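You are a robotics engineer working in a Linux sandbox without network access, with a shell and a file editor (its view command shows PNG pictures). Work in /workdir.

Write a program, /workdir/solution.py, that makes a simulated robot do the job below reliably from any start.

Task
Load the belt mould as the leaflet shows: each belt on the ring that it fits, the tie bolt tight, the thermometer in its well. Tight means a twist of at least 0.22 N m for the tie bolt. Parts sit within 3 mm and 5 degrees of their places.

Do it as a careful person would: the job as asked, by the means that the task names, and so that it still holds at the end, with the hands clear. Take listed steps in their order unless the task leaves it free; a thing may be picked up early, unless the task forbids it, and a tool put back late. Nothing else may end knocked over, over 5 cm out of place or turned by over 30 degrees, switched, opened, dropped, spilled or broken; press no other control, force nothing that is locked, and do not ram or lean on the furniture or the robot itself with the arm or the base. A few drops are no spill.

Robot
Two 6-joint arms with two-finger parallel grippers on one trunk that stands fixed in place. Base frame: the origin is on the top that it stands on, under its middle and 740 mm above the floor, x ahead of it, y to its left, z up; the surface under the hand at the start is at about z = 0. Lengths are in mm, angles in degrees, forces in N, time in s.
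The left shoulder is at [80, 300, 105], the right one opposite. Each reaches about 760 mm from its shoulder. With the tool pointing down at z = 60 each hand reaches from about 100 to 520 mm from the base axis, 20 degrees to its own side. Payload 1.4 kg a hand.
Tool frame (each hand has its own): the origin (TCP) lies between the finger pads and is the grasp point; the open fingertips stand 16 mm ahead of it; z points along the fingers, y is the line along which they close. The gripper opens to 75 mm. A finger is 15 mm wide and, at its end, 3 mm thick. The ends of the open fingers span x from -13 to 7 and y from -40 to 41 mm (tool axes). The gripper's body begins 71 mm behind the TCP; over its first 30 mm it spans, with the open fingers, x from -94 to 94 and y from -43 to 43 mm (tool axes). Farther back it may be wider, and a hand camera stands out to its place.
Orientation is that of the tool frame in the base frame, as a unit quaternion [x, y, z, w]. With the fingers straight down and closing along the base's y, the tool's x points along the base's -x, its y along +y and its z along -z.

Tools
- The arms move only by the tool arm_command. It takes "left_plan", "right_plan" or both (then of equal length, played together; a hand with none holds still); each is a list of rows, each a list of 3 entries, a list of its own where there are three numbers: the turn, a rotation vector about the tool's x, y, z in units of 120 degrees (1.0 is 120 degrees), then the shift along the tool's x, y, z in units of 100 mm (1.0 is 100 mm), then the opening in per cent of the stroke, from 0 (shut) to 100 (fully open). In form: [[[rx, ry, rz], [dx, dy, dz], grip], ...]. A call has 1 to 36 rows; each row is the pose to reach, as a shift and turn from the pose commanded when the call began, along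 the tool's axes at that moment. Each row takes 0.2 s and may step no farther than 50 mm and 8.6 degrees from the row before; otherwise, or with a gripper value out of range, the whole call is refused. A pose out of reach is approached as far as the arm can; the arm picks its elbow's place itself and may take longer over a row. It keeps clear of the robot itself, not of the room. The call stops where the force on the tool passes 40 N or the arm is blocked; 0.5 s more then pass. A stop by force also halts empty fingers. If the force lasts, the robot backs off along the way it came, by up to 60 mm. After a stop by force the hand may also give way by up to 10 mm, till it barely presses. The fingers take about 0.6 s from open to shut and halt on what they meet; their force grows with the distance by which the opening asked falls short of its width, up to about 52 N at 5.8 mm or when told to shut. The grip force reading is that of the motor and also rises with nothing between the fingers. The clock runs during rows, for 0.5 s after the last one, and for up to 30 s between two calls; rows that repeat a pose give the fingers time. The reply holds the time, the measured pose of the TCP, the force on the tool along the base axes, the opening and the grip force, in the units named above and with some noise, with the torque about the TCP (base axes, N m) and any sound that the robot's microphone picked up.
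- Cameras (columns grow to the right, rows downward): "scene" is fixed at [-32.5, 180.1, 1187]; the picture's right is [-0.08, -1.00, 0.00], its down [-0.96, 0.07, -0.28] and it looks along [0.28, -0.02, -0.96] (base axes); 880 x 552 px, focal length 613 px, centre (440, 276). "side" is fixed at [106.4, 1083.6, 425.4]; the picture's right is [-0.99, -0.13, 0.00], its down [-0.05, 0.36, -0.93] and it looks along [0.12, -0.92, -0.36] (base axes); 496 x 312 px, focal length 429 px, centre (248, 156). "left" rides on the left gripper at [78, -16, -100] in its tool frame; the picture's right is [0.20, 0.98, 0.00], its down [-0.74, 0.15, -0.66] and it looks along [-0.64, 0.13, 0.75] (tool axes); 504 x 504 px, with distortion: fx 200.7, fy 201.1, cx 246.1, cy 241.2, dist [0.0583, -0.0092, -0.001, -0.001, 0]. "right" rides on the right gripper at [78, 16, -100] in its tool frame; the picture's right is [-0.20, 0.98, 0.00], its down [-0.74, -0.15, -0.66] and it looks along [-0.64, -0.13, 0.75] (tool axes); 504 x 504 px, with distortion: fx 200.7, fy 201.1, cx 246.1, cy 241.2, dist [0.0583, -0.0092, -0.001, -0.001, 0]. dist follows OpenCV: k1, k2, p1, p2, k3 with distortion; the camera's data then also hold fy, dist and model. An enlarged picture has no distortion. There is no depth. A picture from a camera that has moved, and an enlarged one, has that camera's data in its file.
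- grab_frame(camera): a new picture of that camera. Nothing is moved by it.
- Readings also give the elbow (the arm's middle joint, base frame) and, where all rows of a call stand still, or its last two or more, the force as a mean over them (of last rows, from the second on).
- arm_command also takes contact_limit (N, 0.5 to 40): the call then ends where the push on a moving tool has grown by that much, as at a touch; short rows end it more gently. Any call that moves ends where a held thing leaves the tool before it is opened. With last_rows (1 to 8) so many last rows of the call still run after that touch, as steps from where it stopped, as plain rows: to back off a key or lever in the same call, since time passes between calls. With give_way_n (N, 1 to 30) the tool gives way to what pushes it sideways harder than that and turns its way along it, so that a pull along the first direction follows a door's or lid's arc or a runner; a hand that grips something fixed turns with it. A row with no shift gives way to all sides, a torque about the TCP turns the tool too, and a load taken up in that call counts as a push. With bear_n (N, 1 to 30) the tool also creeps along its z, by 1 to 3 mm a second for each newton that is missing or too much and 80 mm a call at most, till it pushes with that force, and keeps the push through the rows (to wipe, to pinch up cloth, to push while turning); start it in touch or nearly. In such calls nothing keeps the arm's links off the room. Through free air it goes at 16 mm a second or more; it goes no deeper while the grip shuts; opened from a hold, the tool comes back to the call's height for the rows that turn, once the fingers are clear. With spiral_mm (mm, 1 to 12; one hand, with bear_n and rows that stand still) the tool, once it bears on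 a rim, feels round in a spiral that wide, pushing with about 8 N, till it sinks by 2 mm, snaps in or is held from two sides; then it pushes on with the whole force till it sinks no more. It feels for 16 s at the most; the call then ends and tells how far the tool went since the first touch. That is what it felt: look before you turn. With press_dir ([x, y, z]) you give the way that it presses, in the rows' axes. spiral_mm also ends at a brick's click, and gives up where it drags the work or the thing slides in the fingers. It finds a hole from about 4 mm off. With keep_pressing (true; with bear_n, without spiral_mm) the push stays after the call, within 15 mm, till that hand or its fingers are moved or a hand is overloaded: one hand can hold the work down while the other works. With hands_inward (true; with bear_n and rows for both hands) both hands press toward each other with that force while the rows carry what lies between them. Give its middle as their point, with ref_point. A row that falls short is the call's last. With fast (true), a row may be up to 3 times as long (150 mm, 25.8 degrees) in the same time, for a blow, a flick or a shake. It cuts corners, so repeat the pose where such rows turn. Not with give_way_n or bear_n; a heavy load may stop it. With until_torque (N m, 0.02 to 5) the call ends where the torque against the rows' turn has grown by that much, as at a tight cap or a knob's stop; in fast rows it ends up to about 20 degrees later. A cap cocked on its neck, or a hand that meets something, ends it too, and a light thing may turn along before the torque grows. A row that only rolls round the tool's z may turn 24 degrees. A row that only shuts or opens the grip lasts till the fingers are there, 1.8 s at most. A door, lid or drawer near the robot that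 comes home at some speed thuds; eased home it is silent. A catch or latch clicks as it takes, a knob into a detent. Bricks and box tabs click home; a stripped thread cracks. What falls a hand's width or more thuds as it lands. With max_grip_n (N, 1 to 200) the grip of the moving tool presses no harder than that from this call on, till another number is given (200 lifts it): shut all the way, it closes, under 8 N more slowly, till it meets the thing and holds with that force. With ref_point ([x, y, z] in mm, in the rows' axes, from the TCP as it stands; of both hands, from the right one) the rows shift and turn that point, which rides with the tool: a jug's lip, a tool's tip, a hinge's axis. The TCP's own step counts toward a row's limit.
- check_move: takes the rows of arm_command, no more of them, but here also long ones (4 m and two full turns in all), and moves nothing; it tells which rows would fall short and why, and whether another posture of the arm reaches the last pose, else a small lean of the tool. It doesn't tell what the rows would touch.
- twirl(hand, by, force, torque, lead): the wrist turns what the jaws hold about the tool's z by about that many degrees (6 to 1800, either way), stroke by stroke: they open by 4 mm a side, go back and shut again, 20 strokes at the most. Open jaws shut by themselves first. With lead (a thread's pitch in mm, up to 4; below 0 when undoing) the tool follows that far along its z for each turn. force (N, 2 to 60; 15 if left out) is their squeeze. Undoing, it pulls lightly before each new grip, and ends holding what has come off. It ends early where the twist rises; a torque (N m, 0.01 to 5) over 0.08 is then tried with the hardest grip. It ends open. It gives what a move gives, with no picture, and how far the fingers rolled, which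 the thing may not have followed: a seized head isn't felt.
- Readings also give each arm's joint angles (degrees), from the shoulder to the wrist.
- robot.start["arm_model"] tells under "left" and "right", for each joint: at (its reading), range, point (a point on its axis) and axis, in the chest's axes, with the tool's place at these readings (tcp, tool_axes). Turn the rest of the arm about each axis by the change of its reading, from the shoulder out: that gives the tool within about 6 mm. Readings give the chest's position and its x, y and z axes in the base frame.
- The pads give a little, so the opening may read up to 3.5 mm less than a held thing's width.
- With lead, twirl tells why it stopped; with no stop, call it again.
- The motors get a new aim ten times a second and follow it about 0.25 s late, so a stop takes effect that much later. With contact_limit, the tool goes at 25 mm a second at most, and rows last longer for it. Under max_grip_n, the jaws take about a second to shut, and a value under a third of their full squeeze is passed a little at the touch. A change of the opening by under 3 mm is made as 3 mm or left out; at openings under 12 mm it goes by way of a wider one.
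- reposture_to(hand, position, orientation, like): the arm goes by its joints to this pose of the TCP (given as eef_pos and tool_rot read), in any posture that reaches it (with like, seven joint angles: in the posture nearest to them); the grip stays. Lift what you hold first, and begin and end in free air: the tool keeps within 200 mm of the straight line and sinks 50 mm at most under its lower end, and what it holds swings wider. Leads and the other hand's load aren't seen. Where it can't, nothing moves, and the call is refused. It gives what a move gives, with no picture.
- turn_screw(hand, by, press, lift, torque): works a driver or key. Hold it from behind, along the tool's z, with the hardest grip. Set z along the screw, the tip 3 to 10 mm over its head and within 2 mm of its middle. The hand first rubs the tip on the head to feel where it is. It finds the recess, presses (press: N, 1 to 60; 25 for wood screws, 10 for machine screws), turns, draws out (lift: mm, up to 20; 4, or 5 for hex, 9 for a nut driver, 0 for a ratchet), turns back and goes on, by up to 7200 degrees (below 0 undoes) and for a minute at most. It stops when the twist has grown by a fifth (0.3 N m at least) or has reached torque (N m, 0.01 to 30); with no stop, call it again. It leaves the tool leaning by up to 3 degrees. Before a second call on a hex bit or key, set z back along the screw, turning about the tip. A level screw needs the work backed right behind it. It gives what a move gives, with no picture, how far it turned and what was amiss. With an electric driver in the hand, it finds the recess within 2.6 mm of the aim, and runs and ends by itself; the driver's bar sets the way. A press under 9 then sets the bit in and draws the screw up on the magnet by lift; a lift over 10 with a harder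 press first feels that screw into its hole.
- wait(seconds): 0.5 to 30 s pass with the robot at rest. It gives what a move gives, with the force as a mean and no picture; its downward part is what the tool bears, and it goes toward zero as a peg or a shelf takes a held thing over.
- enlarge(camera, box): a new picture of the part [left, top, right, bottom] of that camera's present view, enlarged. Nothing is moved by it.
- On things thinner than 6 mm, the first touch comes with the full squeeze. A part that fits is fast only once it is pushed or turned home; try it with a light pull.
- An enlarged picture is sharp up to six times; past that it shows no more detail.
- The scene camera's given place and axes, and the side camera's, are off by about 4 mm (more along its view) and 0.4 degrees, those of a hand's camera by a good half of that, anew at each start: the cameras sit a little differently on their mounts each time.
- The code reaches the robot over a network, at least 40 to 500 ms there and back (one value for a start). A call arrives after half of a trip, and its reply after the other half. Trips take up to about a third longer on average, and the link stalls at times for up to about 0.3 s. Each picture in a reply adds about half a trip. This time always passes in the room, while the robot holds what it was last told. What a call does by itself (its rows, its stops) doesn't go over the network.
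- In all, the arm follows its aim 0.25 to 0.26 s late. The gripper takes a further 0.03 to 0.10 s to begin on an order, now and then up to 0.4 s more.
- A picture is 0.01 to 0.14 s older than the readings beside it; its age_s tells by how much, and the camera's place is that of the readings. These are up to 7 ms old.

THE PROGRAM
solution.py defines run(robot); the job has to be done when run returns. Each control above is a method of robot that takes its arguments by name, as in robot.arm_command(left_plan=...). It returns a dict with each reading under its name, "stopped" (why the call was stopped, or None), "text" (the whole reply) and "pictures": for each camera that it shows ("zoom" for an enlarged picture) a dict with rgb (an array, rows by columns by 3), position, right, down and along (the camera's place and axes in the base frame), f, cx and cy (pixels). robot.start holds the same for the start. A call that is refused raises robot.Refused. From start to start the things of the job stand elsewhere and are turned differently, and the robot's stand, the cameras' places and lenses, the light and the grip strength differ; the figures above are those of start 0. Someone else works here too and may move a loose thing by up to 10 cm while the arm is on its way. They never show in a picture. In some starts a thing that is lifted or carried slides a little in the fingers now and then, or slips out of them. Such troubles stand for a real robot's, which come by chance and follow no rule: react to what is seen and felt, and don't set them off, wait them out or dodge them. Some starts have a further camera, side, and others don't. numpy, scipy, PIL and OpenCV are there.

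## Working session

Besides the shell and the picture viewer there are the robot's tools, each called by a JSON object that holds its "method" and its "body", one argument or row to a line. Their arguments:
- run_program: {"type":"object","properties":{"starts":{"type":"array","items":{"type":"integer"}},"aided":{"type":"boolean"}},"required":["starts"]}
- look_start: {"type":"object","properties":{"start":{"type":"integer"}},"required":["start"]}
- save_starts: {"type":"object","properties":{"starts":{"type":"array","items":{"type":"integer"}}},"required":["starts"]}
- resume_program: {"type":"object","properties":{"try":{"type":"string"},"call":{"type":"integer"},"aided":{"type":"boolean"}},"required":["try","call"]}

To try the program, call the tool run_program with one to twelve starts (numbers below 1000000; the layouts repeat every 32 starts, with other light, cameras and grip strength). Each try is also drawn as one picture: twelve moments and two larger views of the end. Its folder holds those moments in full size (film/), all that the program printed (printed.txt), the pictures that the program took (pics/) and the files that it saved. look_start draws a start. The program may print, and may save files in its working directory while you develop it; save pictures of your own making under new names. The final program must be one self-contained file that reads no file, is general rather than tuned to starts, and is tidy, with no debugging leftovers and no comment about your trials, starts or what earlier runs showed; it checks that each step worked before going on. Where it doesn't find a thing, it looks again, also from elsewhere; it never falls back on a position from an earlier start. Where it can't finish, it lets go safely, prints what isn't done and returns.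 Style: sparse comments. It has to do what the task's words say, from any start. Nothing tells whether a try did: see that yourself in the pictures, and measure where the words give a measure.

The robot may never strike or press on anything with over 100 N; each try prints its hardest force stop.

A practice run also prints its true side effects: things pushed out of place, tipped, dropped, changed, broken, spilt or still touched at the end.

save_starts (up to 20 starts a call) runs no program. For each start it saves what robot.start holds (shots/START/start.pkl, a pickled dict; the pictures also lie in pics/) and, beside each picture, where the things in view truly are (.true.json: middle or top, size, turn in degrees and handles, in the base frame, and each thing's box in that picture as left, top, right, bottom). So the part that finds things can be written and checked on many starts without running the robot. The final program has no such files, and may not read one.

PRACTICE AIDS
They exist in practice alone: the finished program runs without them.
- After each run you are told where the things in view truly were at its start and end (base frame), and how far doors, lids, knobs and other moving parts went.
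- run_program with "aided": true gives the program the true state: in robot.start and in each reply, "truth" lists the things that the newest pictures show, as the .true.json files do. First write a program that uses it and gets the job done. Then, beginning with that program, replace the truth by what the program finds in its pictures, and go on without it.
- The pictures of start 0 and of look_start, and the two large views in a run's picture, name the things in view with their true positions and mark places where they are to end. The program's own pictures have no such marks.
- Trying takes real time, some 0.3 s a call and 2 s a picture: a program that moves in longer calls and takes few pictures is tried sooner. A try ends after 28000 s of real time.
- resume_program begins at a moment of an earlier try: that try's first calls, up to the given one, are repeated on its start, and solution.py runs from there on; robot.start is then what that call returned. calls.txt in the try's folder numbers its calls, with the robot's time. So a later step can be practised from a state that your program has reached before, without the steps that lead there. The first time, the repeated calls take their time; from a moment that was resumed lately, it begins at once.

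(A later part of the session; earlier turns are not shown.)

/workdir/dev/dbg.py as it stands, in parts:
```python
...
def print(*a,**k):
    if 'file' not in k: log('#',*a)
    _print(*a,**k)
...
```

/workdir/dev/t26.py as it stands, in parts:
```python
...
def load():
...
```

```bash
cd /workdir; cat > dev/t118.py <<'E'
import pickle,numpy as np
R=sum((pickle.load(open(f'/workdir/dev/feat{k}.pkl','rb')) for k in (0,1)),[])
print(len(R),len({r[0] for r in R}))
def show(f,names,label):
    out=[]
    for run in sorted({r[0] for r in R}):
        for n in names:
            rs=[r for r in R if r[0]==run and r[1]==n]
            t=max([f(r) for r in rs if 0<=r[2]<16],default=0);fa=max([(f(r),r[10:]) for r in rs if r[2]>30],default=(0,0))
            out.append((round(t-fa[0],2),round(t,2),round(fa[0],2),run[:3]+run[9:],n,np.round(fa[1]).tolist()))
    print(label,'least true',sorted(float(o[1]) for o in out)[:9],'top false',sorted((float(o[2]) for o in out),reverse=True)[:8]);
    for o in sorted(out)[:6]: print('   ',*o)
tb=lambda x:min(1,0.45+0.65*x)
old=lambda r:r[3]
wood=lambda r:r[3]/tb(r[6])*tb(r[7])
for n in ('bolt','thermometer'):
    show(old,[n],'old');show(wood,[n],'wood')
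    T=np.array([r[3:10] for r in R if r[1]==n and 0<=r[2]<16 and r[3]>0.55]);F=np.array([r[3:10] for r in R if r[1]==n and r[2]>30 and r[3]>0.42])
    np.set_printoptions(precision=2,suppress=True);print(np.percentile(T,[3,20,50],axis=0));print(len(F),np.percentile(F,[20,50,80,97],axis=0) if len(F) else '')
others=sorted({r[1] for r in R}-{'bolt','thermometer','roll','holder','base'})
show(old,others,'old');show(wood,others,'wood')
for n in ('base','holder'): show(old,[n],'old');show(wood,[n],'wood')
E
python dev/t118.py
```

```text
2705 48
old least true [0.0, 0.62, 0.62, 0.65, 0.66, 0.68, 0.7, 0.73, 0.73] top false [0.76, 0.71, 0.56, 0.51, 0.48, 0.46, 0.45, 0.43]
    -0.32 0 0.32 048236 bolt [-117.0, 33.0]
    -0.01 0.75 0.76 055291 bolt [-82.0, 92.0]
    0.12 0.68 0.56 045219 bolt [-16.0, -90.0]
    0.14 0.85 0.71 051267 bolt [-80.0, 64.0]
    0.21 0.66 0.45 051277 bolt [391.0, 786.0]
    0.24 0.62 0.39 045220 bolt [-46.0, 61.0]
wood least true [0.0, 0.62, 0.62, 0.65, 0.66, 0.68, 0.7, 0.73, 0.73] top false [0.73, 0.66, 0.51, 0.48, 0.45, 0.43, 0.43, 0.42]
    -0.25 0 0.25 048236 bolt [-117.0, 33.0]
    0.01 0.75 0.73 055291 bolt [-82.0, 92.0]
    0.19 0.85 0.66 051267 bolt [-80.0, 64.0]
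    0.21 0.66 0.45 051277 bolt [391.0, 786.0]
    0.28 0.68 0.4 045219 bolt [-19.0, -94.0]
    0.29 0.62 0.33 045220 bolt [-46.0, 61.0]
[[0.6  0.62 0.76 0.87 0.87 0.29 0.86]
 [0.68 0.7  1.   0.96 0.96 0.46 0.98]
 [0.75 0.75 1.   0.98 0.98 0.57 1.  ]]
25 [[0.43 0.53 1.   0.5  0.41 0.13 0.91]
 [0.51 0.58 1.   0.81 0.56 0.23 0.97]
 [0.59 0.63 1.   0.89 0.88 0.35 1.  ]
 [0.72 0.78 1.   0.94 0.94 0.6  1.  ]]
old least true [0.33, 0.63, 0.64, 0.65, 0.66, 0.66, 0.67, 0.67, 0.67] top false [0.51, 0.46, 0.45, 0.44, 0.44, 0.43, 0.42, 0.42]
    -0.07 0.33 0.39 048240 thermometer [295.0, -509.0]
    0.21 0.67 0.46 055289 thermometer [1.0, 5.0]
    0.23 0.67 0.44 051265 thermometer [0.0, 25.0]
    0.24 0.63 0.39 045210 thermometer [-52.0, -206.0]
    0.24 0.64 0.4 055281 thermometer [15.0, -10.0]
    0.28 0.68 0.4 045219 thermometer [22.0, -8.0]
wood least true [0.33, 0.63, 0.64, 0.65, 0.66, 0.66, 0.66, 0.67, 0.67] top false [0.45, 0.39, 0.39, 0.37, 0.37, 0.36, 0.35, 0.34]
    -0.07 0.33 0.39 048240 thermometer [295.0, -509.0]
    0.3 0.64 0.34 055281 thermometer [-14.0, -10.0]
    0.3 0.67 0.37 051265 thermometer [-1.0, 25.0]
    0.3 0.67 0.37 055289 thermometer [1.0, 5.0]
    0.36 0.66 0.31 048224 thermometer [13.0, 6.0]
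    0.36 0.68 0.31 045219 thermometer [22.0, -8.0]
[[0.62 0.62 0.98 0.77 0.76 0.53 0.91]
 [0.66 0.67 1.   0.94 0.93 0.6  1.  ]
 [0.71 0.72 1.   0.98 0.98 0.67 1.  ]]
10 [[0.43 0.52 1.   0.39 0.14 0.37 0.95]
 [0.44 0.61 1.   0.44 0.26 0.55 0.96]
 [0.47 0.65 1.   0.71 0.35 0.58 1.  ]
 [0.5  0.66 1.   0.85 0.66 0.61 1.  ]]
old least true [0.0, 0.0, 0.0, 0.0, 0.0, 0.0, 0.0, 0.0, 0.0] top false [0.76, 0.71, 0.7, 0.69, 0.67, 0.66, 0.65, 0.65]
    -0.64 0 0.64 045220 ring 48 [319.0, 346.0]
    -0.57 0 0.57 048242 ring 42 [374.0, 670.0]
    -0.56 0 0.56 051271 belt 48 [207.0, 269.0]
    -0.55 0 0.55 045210 ring 60 [345.0, 380.0]
    -0.53 0 0.53 051271 ring 54 [204.0, 268.0]
    -0.53 0 0.53 051271 ring 60 [450.0, 118.0]
wood least true [0.0, 0.0, 0.0, 0.0, 0.0, 0.0, 0.0, 0.0, 0.0] top false [0.76, 0.71, 0.7, 0.69, 0.67, 0.66, 0.65, 0.65]
    -0.64 0 0.64 045220 ring 48 [319.0, 346.0]
    -0.57 0 0.57 048242 ring 42 [374.0, 670.0]
    -0.56 0 0.56 051271 belt 48 [207.0, 269.0]
    -0.55 0 0.55 045210 ring 60 [345.0, 380.0]
    -0.53 0 0.53 051271 ring 54 [204.0, 268.0]
    -0.53 0 0.53 051271 ring 60 [450.0, 118.0]
old least true [0.0, 0.0, 0.0, 0.0, 0.0, 0.0, 0.0, 0.8, 0.81] top false [0.0, 0.0, 0.0, 0.0, 0.0, 0.0, 0.0, 0.0]
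    0 0 0 045206 base 0
    0 0 0 045210 base 0
    0 0 0 045220 base 0
    0 0 0 048242 base 0
    0 0 0 051265 base 0
    0 0 0 051269 base 0
wood least true [0.0, 0.0, 0.0, 0.0, 0.0, 0.0, 0.0, 0.8, 0.81] top false [0.0, 0.0, 0.0, 0.0, 0.0, 0.0, 0.0, 0.0]
    0 0 0 045206 base 0
    0 0 0 045210 base 0
    0 0 0 045220 base 0
    0 0 0 048242 base 0
    0 0 0 051265 base 0
    0 0 0 051269 base 0
old least true [0.0, 0.0, 0.0, 0.0, 0.0, 0.0, 0.0, 0.0, 0.0] top false [0.0, 0.0, 0.0, 0.0, 0.0, 0.0, 0.0, 0.0]
    0 0 0 045193 holder 0
    0 0 0 045206 holder 0
    0 0 0 045210 holder 0
    0 0 0 045219 holder 0
    0 0 0 045220 holder 0
    0 0 0 048234 holder 0
wood least true [0.0, 0.0, 0.0, 0.0, 0.0, 0.0, 0.0, 0.0, 0.0] top false [0.0, 0.0, 0.0, 0.0, 0.0, 0.0, 0.0, 0.0]
    0 0 0 045193 holder 0
    0 0 0 045206 holder 0
    0 0 0 045210 holder 0
    0 0 0 045219 holder 0
    0 0 0 045220 holder 0
    0 0 0 048234 holder 0
```

```bash
cd /workdir && ls && ls dev | head -200 && wc -l dev/p[0-9]*.py && cat mk
```

```text
__pycache__
dev
keep
lg
log.txt
m.png
m2.png
mk
mont.py
pics
runs
shots
solution.py
start0
summ.py
vv
base0.py
cal0.pkl
cal2.pkl
cal32.pkl
dbg.py
dims.py
dv.py
e0.py
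e1.py
e10.py
e101.py
e102.py
e110.py
e111.py
e2.py
e20.py
e21.py
e22.py
e23.py
e24.py
e25.py
e26.py
e3.py
e4.py
e5.py
e6.py
e7.py
e8.py
e9.py
ed.py
ed1.py
ed2.py
ed3.py
ed4.py
ed5.py
feat0.pkl
feat1.pkl
guardP.npy
k0.py
lf.py
p10_geom.py
p20_shapes.py
p30_view.py
p35_find.py
p40_kin.py
p50_arm.py
p60_cell.py
p70_plan.py
p75_handle.py
p80_job.py
p85_rods.py
p90_run.py
t1.py
t10.py
t100.py
t101.py
t102.py
t103.py
t104.py
t11.py
t110.py
t111.py
t112.py
t113.py
t114.py
t115.py
t116.py
t117.py
t118.py
t12.py
t13.py
t14.py
t15.py
t16.py
t17.py
t18.py
t19.py
t2.py
t20.py
t21.py
t22.py
t23.py
t24.py
t25.py
t26.py
t27.py
t28.py
t29.py
t3.py
t30.py
t31.py
t32.py
t33.py
t34.py
t4.py
t40.py
t41.py
t42.py
t5.py
t6.py
t7.py
t8.py
t9.py
t90.py
t91.py
t92.py
t93.py
t94.py
t95.py
t96.py
    88 dev/p10_geom.py
   195 dev/p20_shapes.py
   331 dev/p30_view.py
   207 dev/p35_find.py
   108 dev/p40_kin.py
   257 dev/p50_arm.py
   242 dev/p60_cell.py
   232 dev/p70_plan.py
   323 dev/p75_handle.py
    78 dev/p80_job.py
   158 dev/p85_rods.py
   179 dev/p90_run.py
  2398 total
#!/bin/bash
cd /workdir; if [ -z "$1" ]; then cat dev/p[0-9]*.py > solution.py; else cat dev/p[0-9]*.py dev/dbg.py dev/$1.py > solution.py; fi; python -m pyflakes solution.py 2>/dev/null | head; python -m py_compile solution.py
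```

```bash
cd /workdir && cat dev/p35*.py
```

```text
# ---------------------------------------------------------------- finding things

SIZES = (60, 54, 48, 42, 36)
ROUND = {f'{kind} {size}': make(size) for size in SIZES for kind, make in (('ring', ring), ('belt', belt))}
ROUND.update(cover=COVER, collar=COLLAR)
SHAPES = dict(ROUND, base=BASE, holder=HOLDER, bolt=BOLT, thermometer=THERMOMETER, leaflet=LEAFLET, roll=ROLL)
RIGID = [name for name in ROUND if not name.startswith('belt')]
RODS = ('bolt', 'thermometer')
ON_DIAL = pose(rx(180), (0, 0, 68))
ON_TABLE = freedom((5, 5, 0))
PERCHED = freedom((4, 4, 4), (7, 7, 0))
LEANS = [np.eye(3)] + [rz(yaw) @ ry(lean) @ rz(-yaw) for lean in (20, 40) for yaw in range(0, 360, 1200 // lean)]

# Where to look (radius, height) and the ranges of lightness, chroma and hue to be seen there.
PAINTS = {f'ring {size}': ((size / 4 + 2, 21), (45, 101), (0, 20), None) for size in SIZES}
PAINTS.update({'belt 60': ((28.4, 12), (20, 95), (22, 130), (120, 175)),
               'belt 54': ((25.4, 12), (20, 95), (18, 130), (220, 300)),
               'belt 48': ((22.4, 12), (50, 101), (0, 24), None),
               'belt 42': ((19.4, 12), (15, 85), (30, 130), (10, 52)),
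               'belt 36': ((16.4, 12), (35, 95), (40, 130), (45, 80)),
               'cover': ((14, 14), (0, 62), (0, 20), None),
               'collar': ((10, 16), (35, 101), (32, 130), (65, 105)),
               'bolt': ((17, 162), (0, 45), (0, 22), None),
               'thermometer': ((12, 56), (25, 101), (0, 28), None),
               'base': ((40, 18), (10, 80), (0, 20), None),
               'holder': ((20, 12), (15, 90), (20, 130), (235, 310)),
               'roll': ((50, 40), (60, 101), (0, 20), None)})


def colourful(lab):
    """True on the wooden top and other coloured things, false on paper, metal and the robot."""
    light, chroma, _ = shades(lab)
    return (chroma > 0.23 * (light + 16)) & (light > 22)


def painted(view, name, T):
    (radius, z), *ranges = PAINTS[name]
    a = np.linspace(0, 2 * np.pi, 24, endpoint=False)
    points = apply(T, np.c_[radius * np.cos(a), radius * np.sin(a), np.full(24, z)])
    values = shades(view.colours(view.project(points))[view.shows(points)])
    right = np.all([(span[0] <= v) & (v <= span[1]) for v, span in zip(values, ranges) if span], 0)
    return right.sum() > 0.4 * len(right)


def merit(name, fit):
    """How well a fit stands for the named thing: by its edges, its colour and the table round it."""
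    view = fit.view
    contour = Contour(view, fit.shape, fit.T, most=150)
    if len(contour.px) < 8:
        return 0.0
    aside = contour.normals * (1.5 + 3 * view.scale(fit.T[:3, 3]) + contour.radii)[:, None]
    px = np.vstack([contour.px + aside, contour.px - aside])
    points = view.ground(px, -1.0)
    around = px[view.shows(points, [(fit.shape, fit.T)])]
    table = (colourful(view.colours(around)).sum() + 2.5) / (len(around) + 4) if len(around) else 0.6
    shaft = (np.abs(contour.offsets(3)) < 2)[contour.radii > 0]
    doubts = min(1, 0.45 + 0.65 * table), 1 if painted(view, name, fit.T) else 0.6, (shaft.sum() + 4) / (len(shaft) + 4)
    return fit.support * fit.share ** 0.3 * np.prod(doubts)


def circle(radius):
    outward = np.exp(2j * np.pi * np.arange(60) / 60)
    return radius * outward, outward


def strokes(*lines):
    """Points and outward normals (as complex numbers) of clockwise lines (x, y, x, y), mirrored in x."""
    parts = [np.linspace(a + 1j * b, c + 1j * d, int(np.hypot(c - a, d - b) / 2.5) + 2) for a, b, c, d in lines]
    points = np.concatenate(parts)
    outward = np.concatenate([1j * np.exp(1j * np.angle(np.gradient(p))) for p in parts])
    return np.r_[points, points.conj()], np.r_[outward, outward.conj()]


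def rectangle(length, width):
    x, y = length / 2, width / 2
    return strokes((-x, 0, -x, y), (-x, y, x, y), (x, y, x, 0))


def lying(middle, height, incline):
    """The pose of a rod that lies along x, given a point of its axis and how its head is raised."""
    return shift(z=height) @ pose(ry(90 - incline)) @ shift(z=-middle)


PLATES = {'base': rectangle(178, 118), 'holder': rectangle(129, 59)}
# The outline of a lying rod, the steps in which to turn it, its ways to lie, and how far out its head is.
LYING = {'bolt': (strokes((-80, 3.2, 55, 3.2), (68, 8, 68, 18), (70, 19, 84, 19), (85, 18, 85, 0)), 4,
                  [lying(85, 12, 6), lying(85, 18, 9), lying(85, 17, 1)], 76),
         'thermometer': (strokes((-30, 1.9, 12, 1.9), (20, 6, 20, 18), (22, 19, 33, 19), (35, 18, 35, 0)), 10,
                         [lying(34, 12, 19), lying(34, 20, 0), lying(34, 16, 10)], 26)}


def fallen(name):
    """The poses of a part that lies upside down, and on its side."""
    shape, incline = SHAPES[name], -20 * name.startswith('ring')
    return pose(rx(180), shape.top * UP), lying(8, shape.radius * np.cos(np.radians(incline)), incline)


def rod_freedom(T, reach=4.0, turn=6.0):
    along = unit(T[:3, 2] * [1, 1, 0])
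    return freedom((reach, reach, 3), (0, turn, turn), np.c_[along, np.cross(UP, along), UP])


class Search:
    """Seeks things in a view by their outlines, with the view laid out flat on the table or a raised floor."""

    def __init__(self, view, low=(-150, -800), high=(860, 800), floor=0):
        self.view, self.low, self.floor = view, np.array(low, float), floor
        x, y = np.meshgrid(np.arange(low[0], high[0], 4.0), np.arange(low[1], high[1], 4.0))
        self.points = np.stack([x + 1.5, y + 1.5, np.full_like(x, floor + 13)], -1)
        px = cv2.resize(view.project(self.points).astype(np.float32), None, fx=4, fy=4)
        flat = cv2.remap(view.rgb, px, None, cv2.INTER_LINEAR, borderMode=cv2.BORDER_REPLICATE)
        table = cv2.GaussianBlur(colourful(lab_of(flat)).astype(np.float32), (0, 0), 0.8)
        self.layers = {}
        for level, cell, blur in (('fine', 2, 1.6), ('coarse', 4, 4.0), ('steel', 2, 2.0)):
            field = Edges(flat, level == 'steel').oriented(blur)[::cell, ::cell] @ np.complex64([1, 1j])
            self.layers[level] = cell, np.array([field / np.maximum(np.abs(field), 1), table[::cell, ::cell] - 0.5])

    def blank_out(self):
        """Leaves out what is hidden by the things known so far."""
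        seen = self.view.shows(self.points.reshape(-1, 3)).reshape(self.points.shape[:2])
        seen, self.levels = cv2.erode(seen.astype(np.float32), np.ones((3, 3))), {}
        for level, (cell, layers) in self.layers.items():
            mask = cv2.resize(seen, None, fx=4 / cell, fy=4 / cell)
            self.levels[level] = cell, fft.fft2(layers * mask, [fft.next_fast_len(n + 100 // cell) for n in mask.shape])
        radii = np.arange(12.5, 31, 1.5)
        self.circles = [(T, radii[i]) for T, i in self.matches([circle(r) for r in radii], [0], 'fine', 50, 12)]

    def matches(self, outlines, yaws, level, most, apart, grey=False):
        """The best places (pose, number of the outline) of any of the outlines."""
        cell, spectra = self.levels[level]
        best, which = np.zeros(spectra.shape[1:], np.float32), np.zeros(spectra.shape[1:], int)
        trials = [(i, yaw) for i in range(len(outlines)) for yaw in yaws]
        for k, (i, yaw) in enumerate(trials):
            points, outward = np.array(outlines[i]) * np.exp(1j * np.radians(yaw))
            kernel = np.zeros(spectra.shape, np.complex64)
            for layer, offset, weight in ((0, 0, outward ** 2), (1, 3 * cell, 0.4), (1, -cell, -0.6 * grey)):
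                at = (points + offset * outward) / cell
                np.add.at(kernel[layer], (np.rint(at.imag).astype(int), np.rint(at.real).astype(int)), weight)
            score = fft.ifft2((spectra * fft.fft2(kernel).conj()).sum(0)).real / len(points)
            which[score > best] = k
            best = np.maximum(best, score)
        found = []
        while len(found) < most and best.max() > 0.3:
            row, column = np.unravel_index(best.argmax(), best.shape)
            i, yaw = trials[which[row, column]]
            found.append((pose(rz(yaw), (*(self.low + [column * cell, row * cell]), self.floor)), i))
            cv2.circle(best, (int(column), int(row)), int(apart / cell), 0, -1)
        return found

    def blobs(self):
        return self.matches([circle(12), circle(17)], [0], 'coarse', 3, 25, grey=True)

    def glance(self, name, T, span):
        """A quick match of a thing near the pose T: its score and its pose."""
        shape = SHAPES[name]
        middle = apply(T, shape.centre)
        view = self.view.part(middle, max(shape.bound, 35) + span, name == 'bolt')
        contour = Contour(view, shape, T, most=80)
        if contour.share < 0.4:
            return 0.0, T
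        offsets = np.mgrid[-span:span + 1:1.25, -span:span + 1:1.25, 0:1].reshape(3, -1).T
        steps = view.project(middle + offsets) - view.project(middle)
        scores = contour.scores(contour.px + steps[:, None], max(1.3, round(view.scale(middle))))
        T = shift(*offsets[scores.argmax()]) @ T
        return scores.max() * (1 if painted(view, name, T) else 0.5), T

    def guesses(self, name, handled):
        """Groups of rough poses of a thing: (poses, their freedom, how far off, how many to try)."""
        rests = [ON_DIAL] if name == 'thermometer' else [np.eye(4)] * (name in ROUND)
        if handled and name in ROUND:
            upside_down, on_side = fallen(name)
            rests += [upside_down] * (name in RIGID)
            outline = rectangle(0.85 * SHAPES[name].top, 2 * SHAPES[name].radius)
            for T, _ in self.matches([outline], range(0, 180, 20), 'fine', 6, 20, name != 'collar') + self.blobs():
                yield [T @ pose(rz(yaw)) @ on_side for yaw in range(0, 360, 12)], None, 10, 3
        for rest in rests:
            poses = [T @ rest for T, radius in self.circles if -7.5 < radius - SHAPES[name].radius < 4]
            if self.floor:
                poses += [T @ rest for T, _ in self.blobs()]
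                yield [T @ about(lean, SHAPES[name].centre) for T in poses for lean in LEANS], PERCHED, 10, 5
            else:
                yield poses, ON_TABLE, 10, 3
        if name in PLATES:
            places = self.matches([PLATES[name]], range(0, 180, 5), 'coarse', 6, 25, grey=name == 'base')
            poses = [T @ pose(rz(yaw)) for T, _ in places for yaw in (-2, 0, 2, 178, 180, 182)]
            yield poses, freedom((4, 4, 0), (0, 0, 2.5)), 8, 6
        if name == 'roll':
            yield [T for T, _ in self.matches([circle(82)], [0], 'coarse', 4, 30)], ON_TABLE, 28, 2
        if name in RODS:
            outline, step, rests, head = LYING[name]
            for T, _ in self.matches([outline], range(0, 360, step), 'steel', 5, 15, grey=True):
                yield [T @ pose(rz(yaw)) @ rest for yaw in (0, 180) for rest in rests], None, 10, 2
            for T, _ in self.blobs():
                yield [T @ pose(rz(yaw)) @ shift(-head) @ rests[0] for yaw in range(0, 360, step)], None, 10, 2

    def candidates(self, name, allowed, handled):
        """Poses that the named thing may have, each with its merit."""
        for poses, free, span, count in self.guesses(name, handled):
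            glances = [self.glance(name, T, span) for T in poses if allowed(name, T, self.floor > 0)]
            for T in [T for score, T in sorted(glances, key=lambda each: -each[0])[:count] if score > 0.15]:
                moves = rod_freedom(T) if free is None else free
                search = name in RODS or free is None or free is PERCHED
                fit = Fit(self.view, SHAPES[name], T, moves, name == 'bolt', search)
                unlikely = 2 * (self.floor > 0) + (name in ROUND and T[2, 2] < 0.5)
                yield merit(name, fit) * 0.92 ** unlikely, fit.T
```

```bash
cd /workdir && cat dev/p60*.py
```

```text
# ---------------------------------------------------------------- knowing the table

LEAST_MERIT = dict.fromkeys(ROUND, 0.6) | {'base': 0.55, 'holder': 0.5, 'roll': 0.55, 'bolt': 0.52, 'thermometer': 0.48}
MOULD = [f'{kind} {size}' for size in SIZES for kind in ('ring', 'belt')] + ['cover', 'collar']
NEEDED = ['base', 'leaflet'] + MOULD + list(RODS)
SEATS = {f'{kind} {size}': 18 + 21 * i + rise
         for i, size in enumerate(SIZES) for kind, rise in (('ring', 0), ('belt', 8))}
SEATS.update(cover=123, collar=137)


def upright(T):
    return abs(T[2, 2]) > 0.95


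class Table:
    """What stands where, kept up to date from pictures together with the errors of arms and cameras."""

    def __init__(self, robot):
        self.robot, self.estimate, self.things, self.stacked = robot, Estimate(), {}, {}
        self.mirages, self.misses, self.handled = [], dict.fromkeys(NEEDED, 0), set()
        self.arms = {hand: Arm(robot, hand, self.estimate) for hand in SIDES}
        self.cameras = {hand: arm.camera for hand, arm in self.arms.items()}
        self.lenses = {camera: View(picture) for camera, picture in robot.start['pictures'].items()}
        for camera in set(self.lenses) - set(SIDES):
            T = self.lenses[camera].T
            self.cameras[camera] = Frame(self.estimate, camera, T, freedom((4, 4, 8), (0.4, 0.4, 0.4), T[:3, :3]))

    def __getitem__(self, name):
        return self.things[name].pose

    def middle(self, name):
        return apply(self[name], SHAPES[name].centre)

    def put(self, name, T, doubt=8.0):
        """Notes a thing as lying free at the pose T."""
        shape = SHAPES[name]
        middle = apply(T, shape.centre)
        if not upright(T):
            free = rod_freedom(T, doubt, 4.0)
        elif not isinstance(shape, Lathe):
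            free = freedom((doubt, doubt, 0), (0, 0, 3))
        else:
            perched = doubt / 2 * (middle[2] > shape.centre[2] + 1)
            free = freedom((doubt, doubt, perched), (perched, perched, 0))
        self.things[name] = Frame(self.estimate, name, T, free, pivot=middle)
        self.stacked.pop(name, None)
        for part, local in list(self.stacked.items()) * (name == 'base'):
            self.fix(part, local)

    def fix(self, name, local):
        """Notes a part as sitting on the mould, at a pose given from the base."""
        self.stacked[name] = local
        self.mount(name, self.things['base'], local, freedom((0.4, 0.4, 2.5 if name in RODS else 0.2)))

    def forget(self, name):
        self.stacked.pop(name, None)
        for each in [name] + list(self.stacked) * (name == 'base'):
            self.things.pop(each, None)

    def mount(self, name, parent, T, free, pivot=None):
        """Notes a thing as riding on a hand or on the base, at the pose T there."""
        self.things[name] = Frame(self.estimate, name, T, free, parent, pivot)
        self.handled.add(name)

    def solids(self, but=()):
        return [(SHAPES[name], thing.pose) for name, thing in self.things.items() if name not in but]

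    def aim_view(self, view, but=()):
        """Gives a view its camera's best known pose and all that may hide things from it."""
        view.T, view.screens = self.cameras[view.camera].pose, self.solids(but)
        for hand, arm in self.arms.items():
            if 'fingers' not in but:
                view.screens.append((fingers(arm.width), arm.pose))
            if hand == view.camera:
                view.screens.append((PALM, arm.pose))
            else:
                centres, radii = arm.balls(arm.q, body_balls(hand))
                view.screens.append((Balls(centres, np.minimum(0.75 * radii, 45)), np.eye(4)))

    def take(self, camera, box=None):
        if box is None:
            return self.robot.grab_frame(camera=camera)['pictures'][camera]
        return self.robot.enlarge(camera=camera, box=box)['pictures']['zoom']

    def view(self, camera, picture):
        view = View(picture, camera)
        self.aim_view(view)
        return view

    def wide(self, camera):
        return self.view(camera, self.take(camera))

    def close_up(self, camera, point, radius):
        """An enlarged view of a ball round a point."""
        lens = self.lenses[camera]
        lens.T = self.cameras[camera].pose
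        half = np.clip(radius * lens.scale(point) / lens.size[1], 0.09, 0.49) * lens.size
        centre = np.clip(lens.project(point), half, lens.size - half)
        return self.view(camera, self.take(camera, np.r_[centre - half, centre + half].round().astype(int).tolist()))

    def overview(self, camera):
        width, height = self.lenses[camera].size.tolist()
        boxes = [[width * i // 3, height * j // 3, width * (i + 1) // 3, height * (j + 1) // 3]
                 for i in range(3) for j in range(3)]
        return self.view(camera, stitched(self.take(camera), [self.take(camera, box) for box in boxes], 2.4))

    def measure(self, view, frame, shape, least=0.55, blur=1.0):
        """Fits a shape that rides on a frame, and corrects the estimate by it; gives the fit if it holds."""
        camera, T, C = self.cameras[view.camera], frame.pose, view.T
        pivot = apply(T, shape.centre)
        if Contour(view, shape, T, most=60).share < 0.2:
            return None

        def drift():
            D = C @ inv(camera.pose) @ frame.pose @ inv(T)
            return np.r_[apply(D, pivot) - pivot, rotvec(D[:3, :3])]

        H = self.estimate.slopes(camera.keys + frame.keys, drift)
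        free = np.linalg.cholesky(2 * H @ self.estimate.P @ H.T + np.diag([1, 1, 1, 0.2, 0.2, 0.2])).T
        fit = Fit(view, shape, T, free, shape is BOLT)
        if fit.support < max(least, 0.62):
            fit = max(fit, Fit(view, shape, T, free, shape is not BOLT), key=lambda each: each.support)
        if fit.support < least or fit.share < 0.2 or fit.count < 15:
            return None
        noise = blur * np.hypot(0.3, 0.15 * view.scale(pivot))
        root = np.linalg.cholesky(fit.firmness * min(10, fit.count / 8) / noise ** 2 + 1e-9 * np.eye(6)).T
        back = inv(free.T)
        return fit if self.estimate.update(root @ back @ H, lambda: root @ (back @ drift() - fit.x), 6.0) else None

    def sight(self, view, name, least=0.55):
        self.aim_view(view, [name])
        fit = self.measure(view, self.things[name], SHAPES[name], least - 0.1 * (name in RODS))
        if fit and name in RODS and not self.things[name].parent:
            self.bed_down(name)
        return fit

    def bed_down(self, name):
        """Corrects the pose of a loose rod, whose height is hard to see, so that it rests on something."""
        balls = load_balls(SHAPES[name], np.eye(4), 4)
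        under = apply(self[name], balls[:, :3]) * [1, 1, 0] + 5 * UP
        sure, possible = np.zeros((2, len(balls)))
        for other in self.things:
            top = {'holder': 12, 'belt': 12, 'base': 18}.get(other.split()[0], 0)
            beside = SHAPES[other].distance(apply(inv(self[other]), under))
            sure, possible = np.maximum(sure, top * (beside < -3)), np.maximum(possible, top * (beside < 5))

        def misfit():
            heights = apply(self[name], balls[:, :3])[:, 2] - balls[:, 3] + 0.5
            return np.array([min((heights - sure).min(), 0) + max((heights - possible).min(), 0)])

        self.estimate.update(self.estimate.slopes([name], misfit), misfit, 12.0)

    def check_way_up(self, view, name):
        """Notes a loose part as lying the other way round, if that fits a view better."""
        self.aim_view(view, [name])
        T = self[name]
        turned = about(rx(180) if upright(T) else rz(180), self.middle(name)) @ T
        as_noted, other = [Fit(view, SHAPES[name], S, freedom((4, 4, 2), (1, 1, 5))).support for S in (T, turned)]
        if other > max(as_noted + 0.08, 0.6):
            self.put(name, turned, 4.0)

    def sight_fingers(self, view):
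        self.aim_view(view, ['fingers'])
        view.screens = []
        arm = self.arms[view.camera]
        return self.measure(view, arm, fingers(arm.width), 0.5)

    def landmarks(self, view):
        """The things that stand still and are well within a view, the largest first."""
        names = [name for name, thing in self.things.items() if name in ('base', 'holder', *ROUND)
                 and thing.parent not in self.arms.values()]
        px = view.project(np.reshape([self.middle(name) for name in names], (-1, 3)))
        sizes = {name: SHAPES[name].bound * view.scale(self.middle(name)) for name in names}
        return sorted((name for name, p in zip(names, px) if (0 < p).all() and (p < view.size).all()
                       and 10 < sizes[name] < 600), key=sizes.get, reverse=True)

    def align(self, view, names=None):
        """Corrects the estimate by landmarks in a view, first as a whole; gives how many fit."""
        names = names or self.landmarks(view)[:8]
        if len(names) > 1:
            self.aim_view(view, names)
            group = Body(*[(SHAPES[name], inv(self[names[0]]) @ self[name]) for name in names])
            self.measure(view, self.things[names[0]], group, 0.35, 6.0)
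        return sum(bool(self.sight(view, name)) for name in names)

    def free_for(self, name, T, raised=False):
        """Whether a thing at the pose T leaves room for those already found and, if raised, has one to lie on."""
        propped = not raised
        for other in set(self.things) - {name}:
            shape, centre = SHAPES[other], apply(inv(self[other]) @ T, SHAPES[name].centre[None])
            apart, beside = shape.distance(np.vstack([centre, centre * [1, 1, 0] + 5 * UP]))
            propped |= beside < SHAPES[name].bound
            if name in RODS and not upright(T) and other.split()[0] in ('belt', 'holder'):
                continue
            if other in RODS or not upright(self[other]) or other in PLATES and name in self.handled:
                if apart < 2 and not (other in RODS and name.startswith('belt')):
                    return False
            elif beside < 9 or other in ROUND and norm(centre[0, :2]) < shape.radius:
                return False
        return propped

    def discover(self, searches, names):
        """Notes the things that fit well; the longer one has been missed, the less well it has to fit."""
        names = [name for name in names if name not in self.things and name not in self.stacked]
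        if not names:
            return
        view = searches[0].view
        self.aim_view(view)
        for search in searches:
            search.blank_out()
        found = [(score - 0.12 * sum(name == other and gap(T, S)[0] < 25 for other, S in self.mirages), name, T)
                 for name in names for search in searches if name in self.handled or not search.floor
                 for score, T in search.candidates(name, self.free_for, name in self.handled)]
        for score, name, T in sorted(found, key=lambda each: -each[0]):
            least = LEAST_MERIT[name] * np.interp(self.misses.get(name, 0), (6, 30), (1, 0.7))
            least = min(least, 0.52) if name in self.handled else least
            if name not in self.things and score > least and self.free_for(name, T):
                self.put(name, T, 15.0)
                self.sight(view, name, 0.4)

    def discover_leaflet(self, view):
        self.aim_view(view)
        base = self['base']
        free = freedom((40, 20, 2), (1, 0, 4), base[:3, :3])
        fit = max((Fit(view, LEAFLET, base @ shift(x, 340), free, True) for x in (-100, -50, 0)),
                  key=lambda fit: fit.support * fit.share ** 0.3)
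        if fit.support > 0.4 and fit.share > 0.3:
            self.put('leaflet', fit.T)

    def survey(self, view, *region):
        """Adds what a view shows of the things not yet found, the large ones first."""
        view.balance()
        dropped = self.handled - {*self.things, *self.stacked}
        searches = [Search(view, *region, floor=floor) for floor in ((0, 13) if dropped else (0,))]
        self.discover(searches, ['base', 'holder', 'roll'])
        if 'base' in self.things and 'leaflet' not in self.things:
            self.discover_leaflet(view.halved())
        for names in (MOULD, ['bolt'], ['thermometer']):
            self.discover(searches, names)
        self.misses = {name: 0 if name in self.things else count + 1 for name, count in self.misses.items()}
```

```bash
cd /workdir && cat dev/p75*.py
```

```text
# ---------------------------------------------------------------- taking and leaving things

PAD = np.array([-1.5, 0.0, 8.0])
FINGERTIPS = np.array([(5, 0, 14.5), (-13, 0, 14.5)])
SPINS = np.array([pose(rz(a)) for a in range(0, 360, 10)])


class Hold:
    """A way to hold a thing: its pose T in the tool frame, and the width between the pads."""

    def __init__(self, T, width, force, cost=0.0):
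        self.T, self.width, self.force, self.cost = T, width, force, cost
        self.opening = min(width + 12, STROKE)
        self.height = apply(inv(T), PAD)[2]


def part_holds(name):
    """Rings by their body, belts by their wall, the others by their sides."""
    radius, kind = SHAPES[name].radius, name.split()[0]
    width, force, tips = {'ring': (2 * radius - 8, 30, 11.5), 'belt': (4, 12, 7.5)}.get(kind, (2 * radius, 30, 3.5))
    holds = []
    for tilt in range(-45, 51, 5):
        tool = downward((0, 0, 0), 0, tilt) @ shift(*-PAD)
        tool = lifted(tool, tips - apply(tool, FINGERTIPS)[:, 2].min())
        for aside in (radius - 1.65, 1.65 - radius) if kind == 'belt' else (0,):
            holds.append(Hold(inv(shift(y=aside) @ tool), width, force, abs(tilt - 8) / 40))
    return holds


def rod_holds(shape, height, width, slants, cost):
    """Holds across the axis at a height; slant is the angle from the fingers to the rod's tip."""
    outline = np.vstack([beads((6, 0, 14), (6, 0, -70), 29), beads((-6, 0, 12), (-78, 0, -71), 37)])
    hand = np.vstack([outline + [0, width / 2 + 2.5, 0], beads((-90, 0, -60), (90, 0, -80), 40)])
    poses = [shift(*PAD) @ pose(ry(180 + slant)) @ shift(z=-height) for slant in slants]
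    return [Hold(T, width, 35, cost + (slant < 0) / 2) for T, slant in zip(poses, slants)
            if shape.distance(apply(inv(T), hand)).min() > 2]


def both_ways(*span):
    return [sign * slant for slant in range(*span) for sign in (1, -1)]


HOLDS = {name: part_holds(name) for name in MOULD}
HOLDS.update({name: HOLDS[name] + rod_holds(SHAPES[name], 3, 2 * SHAPES[name].radius, both_ways(116, 181, 16), 1)
              for name in RIGID})
HOLDS['bolt'] = [hold for height, width, cost in ((120, 8, 0), (108, 8, 0.3), (80, 8, 0.6), (162, 38, 2))
                 for hold in rod_holds(BOLT, height, width, both_ways(54, 125, 10), cost)]
HOLDS['thermometer'] = (rod_holds(THERMOMETER, 62, 38, range(-50, 111, 10), 0)
                        + rod_holds(THERMOMETER, 22, 3.8, both_ways(90, 181, 15), 0)
                        + rod_holds(THERMOMETER, 34, 3.8, both_ways(75, 121, 15), 0.5))
RESTS = {'bolt': [pose(rz(yaw)) @ lying(85, 11.5, 5.5) for yaw in range(0, 360, 30)],
         'thermometer': [ON_DIAL] + [pose(rz(yaw)) @ lying(34, 12, 17) for yaw in range(0, 360, 45)]}
MEETINGS = [pose(rz(yaw) @ ry(90), (x, 0, z)) @ shift(z=-40)
            for x, z in ((230, 200), (330, 230), (400, 300)) for yaw in (-115, -90, -65, 65, 90, 115)]


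def backed(T, distance, in_air=False):
    """Tool poses drawn back from a grasp: upwards between the pads; in the air or by a pedestal, along the fingers."""
    cramped = np.any([norm(T[..., :2, 3] - arm_foot(hand)[:2], axis=-1, keepdims=True) < 105 for hand in SIDES], 0)
    way = np.where(in_air | cramped, -T[..., :3, 2], unit(UP - T[..., 2:3, 1] * T[..., :3, 1]))
    T = T.copy()
    T[..., :3, 3] += distance * way
    return T


def aligned(R, T):
    """The pose with the origin and axis of T whose spin about that axis is nearest to the turn R."""
    return pose(swing(R[:3, 2], T[:3, 2]) @ R[:3, :3], T[:3, 3])


class Plan:
    """For each hand and hold of a thing: what it costs to get it to its goal, and where to take it first."""

    def __init__(self, costs):
        self.costs, self.stations = costs, {}

    def add(self, stations, stances, partners=None):
        """Allows for a change of grip at each station: on the table or, between partner holds, in the air."""
        before = self.costs.copy()
        for T in stations:
            here = stances(T)
            onward = here + before
            onward = onward.min() if partners is None else np.where(partners, onward[::-1, None], np.inf).min(2)
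            for key in zip(*np.nonzero(here + onward + 1 < self.costs)):
                self.stations[key] = T, partners is not None
            self.costs = np.minimum(self.costs, here + onward + 1)


class Handler(Mover):
    """Picks things up, hands them over and sets them down."""

    def holder(self, name):
        return next((arm for arm in self.arms if arm.load == name), None)

    def stances(self, arm, name, T, holds, backs=(0, 20, 50), but=(), in_air=False, alone=True):
        """For each hold of a thing at the pose T: the best spin about its axis, and the cost."""
        poses = T @ SPINS @ inv([hold.T for hold in holds])[:, None]
        openings = np.array([hold.opening for hold in holds])
        askew = np.polyval([20, 0, 3, 0], np.abs(poses[..., 2, 1])) * (not in_air)
        spins, costs = np.zeros(len(holds), int), np.zeros(len(holds))
        for opening in set(openings):
            i = openings == opening
            room = Room(self.table, arm, opening, [name, *but], alone)
            spins[i], costs[i] = room.best([backed(poses[i], back, in_air) for back in backs], askew[i])
        return SPINS[spins], costs + [hold.cost / 2 for hold in holds]

    def ratings(self, name, T, **options):
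        return np.array([self.stances(arm, name, T, HOLDS[name], **options)[1] for arm in self.arms])

    def rests(self, name, attitudes=None):
        """Poses in which a thing may be left on the table, with room round it and near both arms."""
        table, shape = self.table, SHAPES[name]
        spots = apply(table['base'], np.mgrid[-330:331:30, -150:181:30, 0:1].reshape(3, -1).T)
        solids = table.solids([name]) + [(MAST, np.eye(4))] + [(PEDESTAL, shift(*arm.foot)) for arm in self.arms]
        awkward = sum((norm(spots - arm.foot, axis=1) - 330) ** 2 for arm in self.arms) ** 0.5
        for place in [arm.at(q)[:3, 3] for arm in self.arms for q in arm.mishaps]:
            awkward += 400 * (norm(spots - place, axis=1) < 120)
        attitudes, rests = attitudes or RESTS.get(name, [np.eye(4)] * 3), []
        for T in attitudes:
            axis = apply(T, np.linspace(0, shape.top, 6)[:, None] * UP) * [1, 1, 0] + 6 * UP
            points = (spots[:, None] + axis).reshape(-1, 3)
            gaps = np.min([solid.distance(apply(inv(S), points)) for solid, S in solids], 0)
            gaps = gaps.reshape(len(spots), -1).min(1) - shape.radius
            best = np.argmin(awkward + 300 * shortfall(gaps, 60) + 3000 * shortfall(gaps, 20))
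            rests.append(shift(*spots[best]) @ T)
            awkward = awkward + 150 / len(attitudes) * (norm(spots - spots[best], axis=1) < 70)
        return rests

    def check_place(self, arm, name, margin):
        """Makes sure that a thing lies where it is thought to; seeks it nearby if not."""
        table = self.table
        was = table.middle(name)
        view = table.close_up(arm.hand, was, SHAPES[name].bound + margin)
        if name in RIGID and name in table.handled and not self.holder(name):
            table.check_way_up(view, name)
        if table.sight(view, name):
            return
        if self.holder(name):
            self.sight_load(self.holder(name), view)
            return
        table.put(name, table[name], 6.0)
        if not table.sight(view, name, 0.6):
            had = table[name]
            table.forget(name)
            table.survey(table.wide(arm.hand), was[:2] - 170, was[:2] + 170)
            if name not in table.things:
                table.mirages.append((name, had))
            raise Trouble(f'{name} was not where it had been seen')

    def inspect(self, name):
        """Has a near look at a thing that lies on the table."""
        point = self.table.middle(name)
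        arm = self.observers(point, 170)[0]
        if self.behold(arm, point, 170):
            self.check_place(arm, name, 45)

    def pick(self, arm, name, hold, spin):
        """Takes a thing from the table, or from the other hand."""
        table, giver = self.table, self.holder(name)
        turn = table[name] @ spin

        def grasp(back):
            return backed(aligned(turn, table[name]) @ inv(hold.T), back, bool(giver))

        self.make_room(arm, table.middle(name))
        self.travel(arm, grasp(50), hold.opening)
        self.check_place(arm, name, 35)
        arm.go(grasp(20))
        self.check_place(arm, name, 18)
        try:
            if arm.go(grasp(0), 6, 1.4, shake=1.3, shaking=0.8, free=False) > 4:
                raise Trouble(f'something keeps the hand from {name}')
            self.close_on(arm, name, hold)
        except Trouble:
            for other in HOLDS[name]:
                other.cost += 2 * np.less(gap(other.T, hold.T), (15, 12)).all()
            raise
        if giver:
            giver.grip(giver.hold.opening + 8)
            giver.load = None
        leaving = giver or arm
        leaving.play(leaving.line(backed(leaving.at(leaving.aim), 45, bool(giver)), 10))
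        if name in RODS:
            self.sight_load(arm)

    def close_on(self, arm, name, hold):
        arm.grip(0, max_grip_n=hold.force)
        if not max(hold.width - 4.5, 1.0) < arm.width < hold.width + 2.5:
            arm.grip(hold.opening)
            raise Trouble(f'the grip on {name} failed')
        held = inv(arm.pose) @ self.table[name]
        held[1, 3] += hold.T[1, 3] - apply(held, hold.height * UP)[1]
        arm.load, arm.hold = name, hold
        self.doubt_hold(arm, held)

    def doubt_hold(self, arm, held=None, scale=1.0):
        """Allows for the load having slid in the fingers."""
        held = self.table.things[arm.load].local if held is None else held
        free = freedom((1.5 * scale, 0.5, 1.5 * scale), (1 + scale / 2, 2.5 * scale, 1 + scale / 2))
        self.table.mount(arm.load, arm, held, free, PAD)

    def sight_load(self, arm, view=None):
        """Looks how a thing sits in the hand; tells whether it could be seen."""
        table = self.table
        view = view or table.close_up(arm.hand, table.middle(arm.load), SHAPES[arm.load].bound + 20)
        for scale, least in ((1, 0.55), (4, 0.6)):
            self.doubt_hold(arm, scale=scale)
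            if table.sight(view, arm.load, least):
                return True
        self.doubt_hold(arm, scale=2)
        self.feel_load(arm)
        return False

    def feel_load(self, arm):
        name = arm.load
        arm.grip(0)
        if arm.width < max(arm.hold.width - 6, 1.0):
            arm.load = None
            self.table.forget(name)
            raise Trouble(f'{name} has slipped out of the hand')

    def bearer(self, arm, T, **options):
        """The spin about its axis in which a hand best brings its load to the pose T, as a turn of the load."""
        held = copy(arm.hold)
        held.T = self.table.things[arm.load].local
        spins, costs = self.stances(arm, arm.load, T, [held], **options)
        if np.isinf(costs[0]):
            raise Trouble(f'{arm.hand} arm cannot bring {arm.load} to its place')
        return T @ spins[0] @ inv(held.T)

    def carrying(self, arm, turn, T):
        """The tool pose near a given turn that puts the load's origin and axis on those of T."""
        held = self.table.things[arm.load].local
        return aligned(turn @ held, T) @ inv(held)

    def release(self, arm, opening):
        arm.grip(opening)
        name, arm.load = arm.load, None
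        self.table.put(name, self.table[name], 3.0)

    def set_down(self, arm, T):
        name, turn = arm.load, self.bearer(arm, T, backs=(2, 35))
        self.make_room(arm, T[:3, 3])
        self.travel(arm, backed(self.carrying(arm, turn, T), 25))
        spare = 0 if self.sight_load(arm) else 2
        arm.go(self.carrying(arm, turn, lifted(T, spare)), 5, 2.0, shake=1.3, shaking=0.8, free=False)
        self.release(arm, arm.hold.opening)
        self.table.put(name, T, 3.0)
        arm.retreat(backed(arm.at(arm.aim), 45), 10)
        self.check_place(arm, name, 30)

    def drag(self, arm, name, way):
        """Slides a part with the shut fingertips of the outstretched arm: on its top, or hooked behind a belt."""
        table, shape = self.table, SHAPES[name]
        beyond, first, last = (shape.radius, 8, 8) if name.startswith('belt') else (0, 18, 30)
        tilts, sides, leads = np.array(np.meshgrid(range(46, 77, 2), (-1, 1), (3, 6, 9, 12))).reshape(3, -1)
        spots = np.outer(leads + beyond, -unit(way)) + shape.top / 2 * UP

        def poses(step, steeper=0):
            return np.array([downward(table.middle(name) + spot + step, bearing(-way) - 14 * side, tilt - steeper)
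                             @ pose(rz(90 * side)) @ shift(z=-14) for tilt, side, spot in zip(tilts, sides, spots)])

        def path():
            steps = np.array([poses(22 * UP), poses(0), poses(way, 12)])
            room = Room(table, arm, 0, [name], True)
            variants, costs = room.best(steps[:, None], tilts / 12 - leads / 4, enough=10)
            if np.isinf(costs[0]):
                raise Trouble(f'{name} lies out of reach')
            return steps[:, variants[0]]

        self.make_room(arm, table.middle(name))
        arm.grip(0, max_grip_n=12)
        self.travel(arm, path()[0])
        self.check_place(arm, name, 35)
        above, touch, end = path()
        self.travel(arm, above)
        pressed = shift(*2 * unit(way) - first * UP) @ touch
        arm.play(arm.line(pressed, 2) + arm.line(lifted(end, -last), 1.5, pressed), behind=45)
        arm.go(lifted(end, 30), 10)
        table.forget(name)

    def plan(self, name, goal_costs):
        """Adds changes of grip to a plan until there is an easy way to the goal."""
        plan, start = Plan(goal_costs), self.ratings(name, self.table[name])
        low = np.array([hold.height < SHAPES[name].centre[2] + 0.2 for hold in HOLDS[name]])
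        if (name == 'thermometer' or self.table[name][2, 2] < 0.5 and name in RIGID) and (start + plan.costs).min() > 5:
            plan.add(MEETINGS, lambda T: self.ratings(name, T, backs=(0, 50), in_air=True), np.outer(low, ~low))
        for enough in (5 + 3 * (name in RODS), 99):
            if (start + plan.costs).min() > enough:
                plan.add(self.rests(name), lambda T: self.ratings(name, T))
        return plan

    def take(self, name, plan):
        """Takes a thing with the hand and hold that suit a plan best; gives their numbers."""
        giver = self.holder(name)
        ways = [self.stances(arm, name, self.table[name], HOLDS[name], in_air=bool(giver), alone=not giver)
                for arm in self.arms]
        costs = plan.costs + [cost + (np.inf if arm is giver else 0) for arm, (_, cost) in zip(self.arms, ways)]
        a, h = np.unravel_index(costs.argmin(), costs.shape)
        if np.isinf(costs[a, h]):
            if giver:
                giver.hold.cost += 2
            raise Trouble(f'no hand can take {name}')
        self.pick(self.arms[a], name, HOLDS[name][h], ways[a][0][h])
        return a, h

    def fetch(self, name, goal_costs):
        """Gets a thing into a hand that can bring it to its goal; gives that arm."""
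        plan = self.plan(name, goal_costs)
        for _ in range(5):
            key = self.take(name, plan)
            arm = self.arms[key[0]]
            if key not in plan.stations:
                return arm
            T, in_air = plan.stations[key]
            if in_air:
                self.travel(arm, self.carrying(arm, self.bearer(arm, T, backs=(0, 50), in_air=True), T))
                self.sight_load(arm)
            else:
                self.set_down(arm, T)
        raise Trouble(f'{name} does not come within reach')
```

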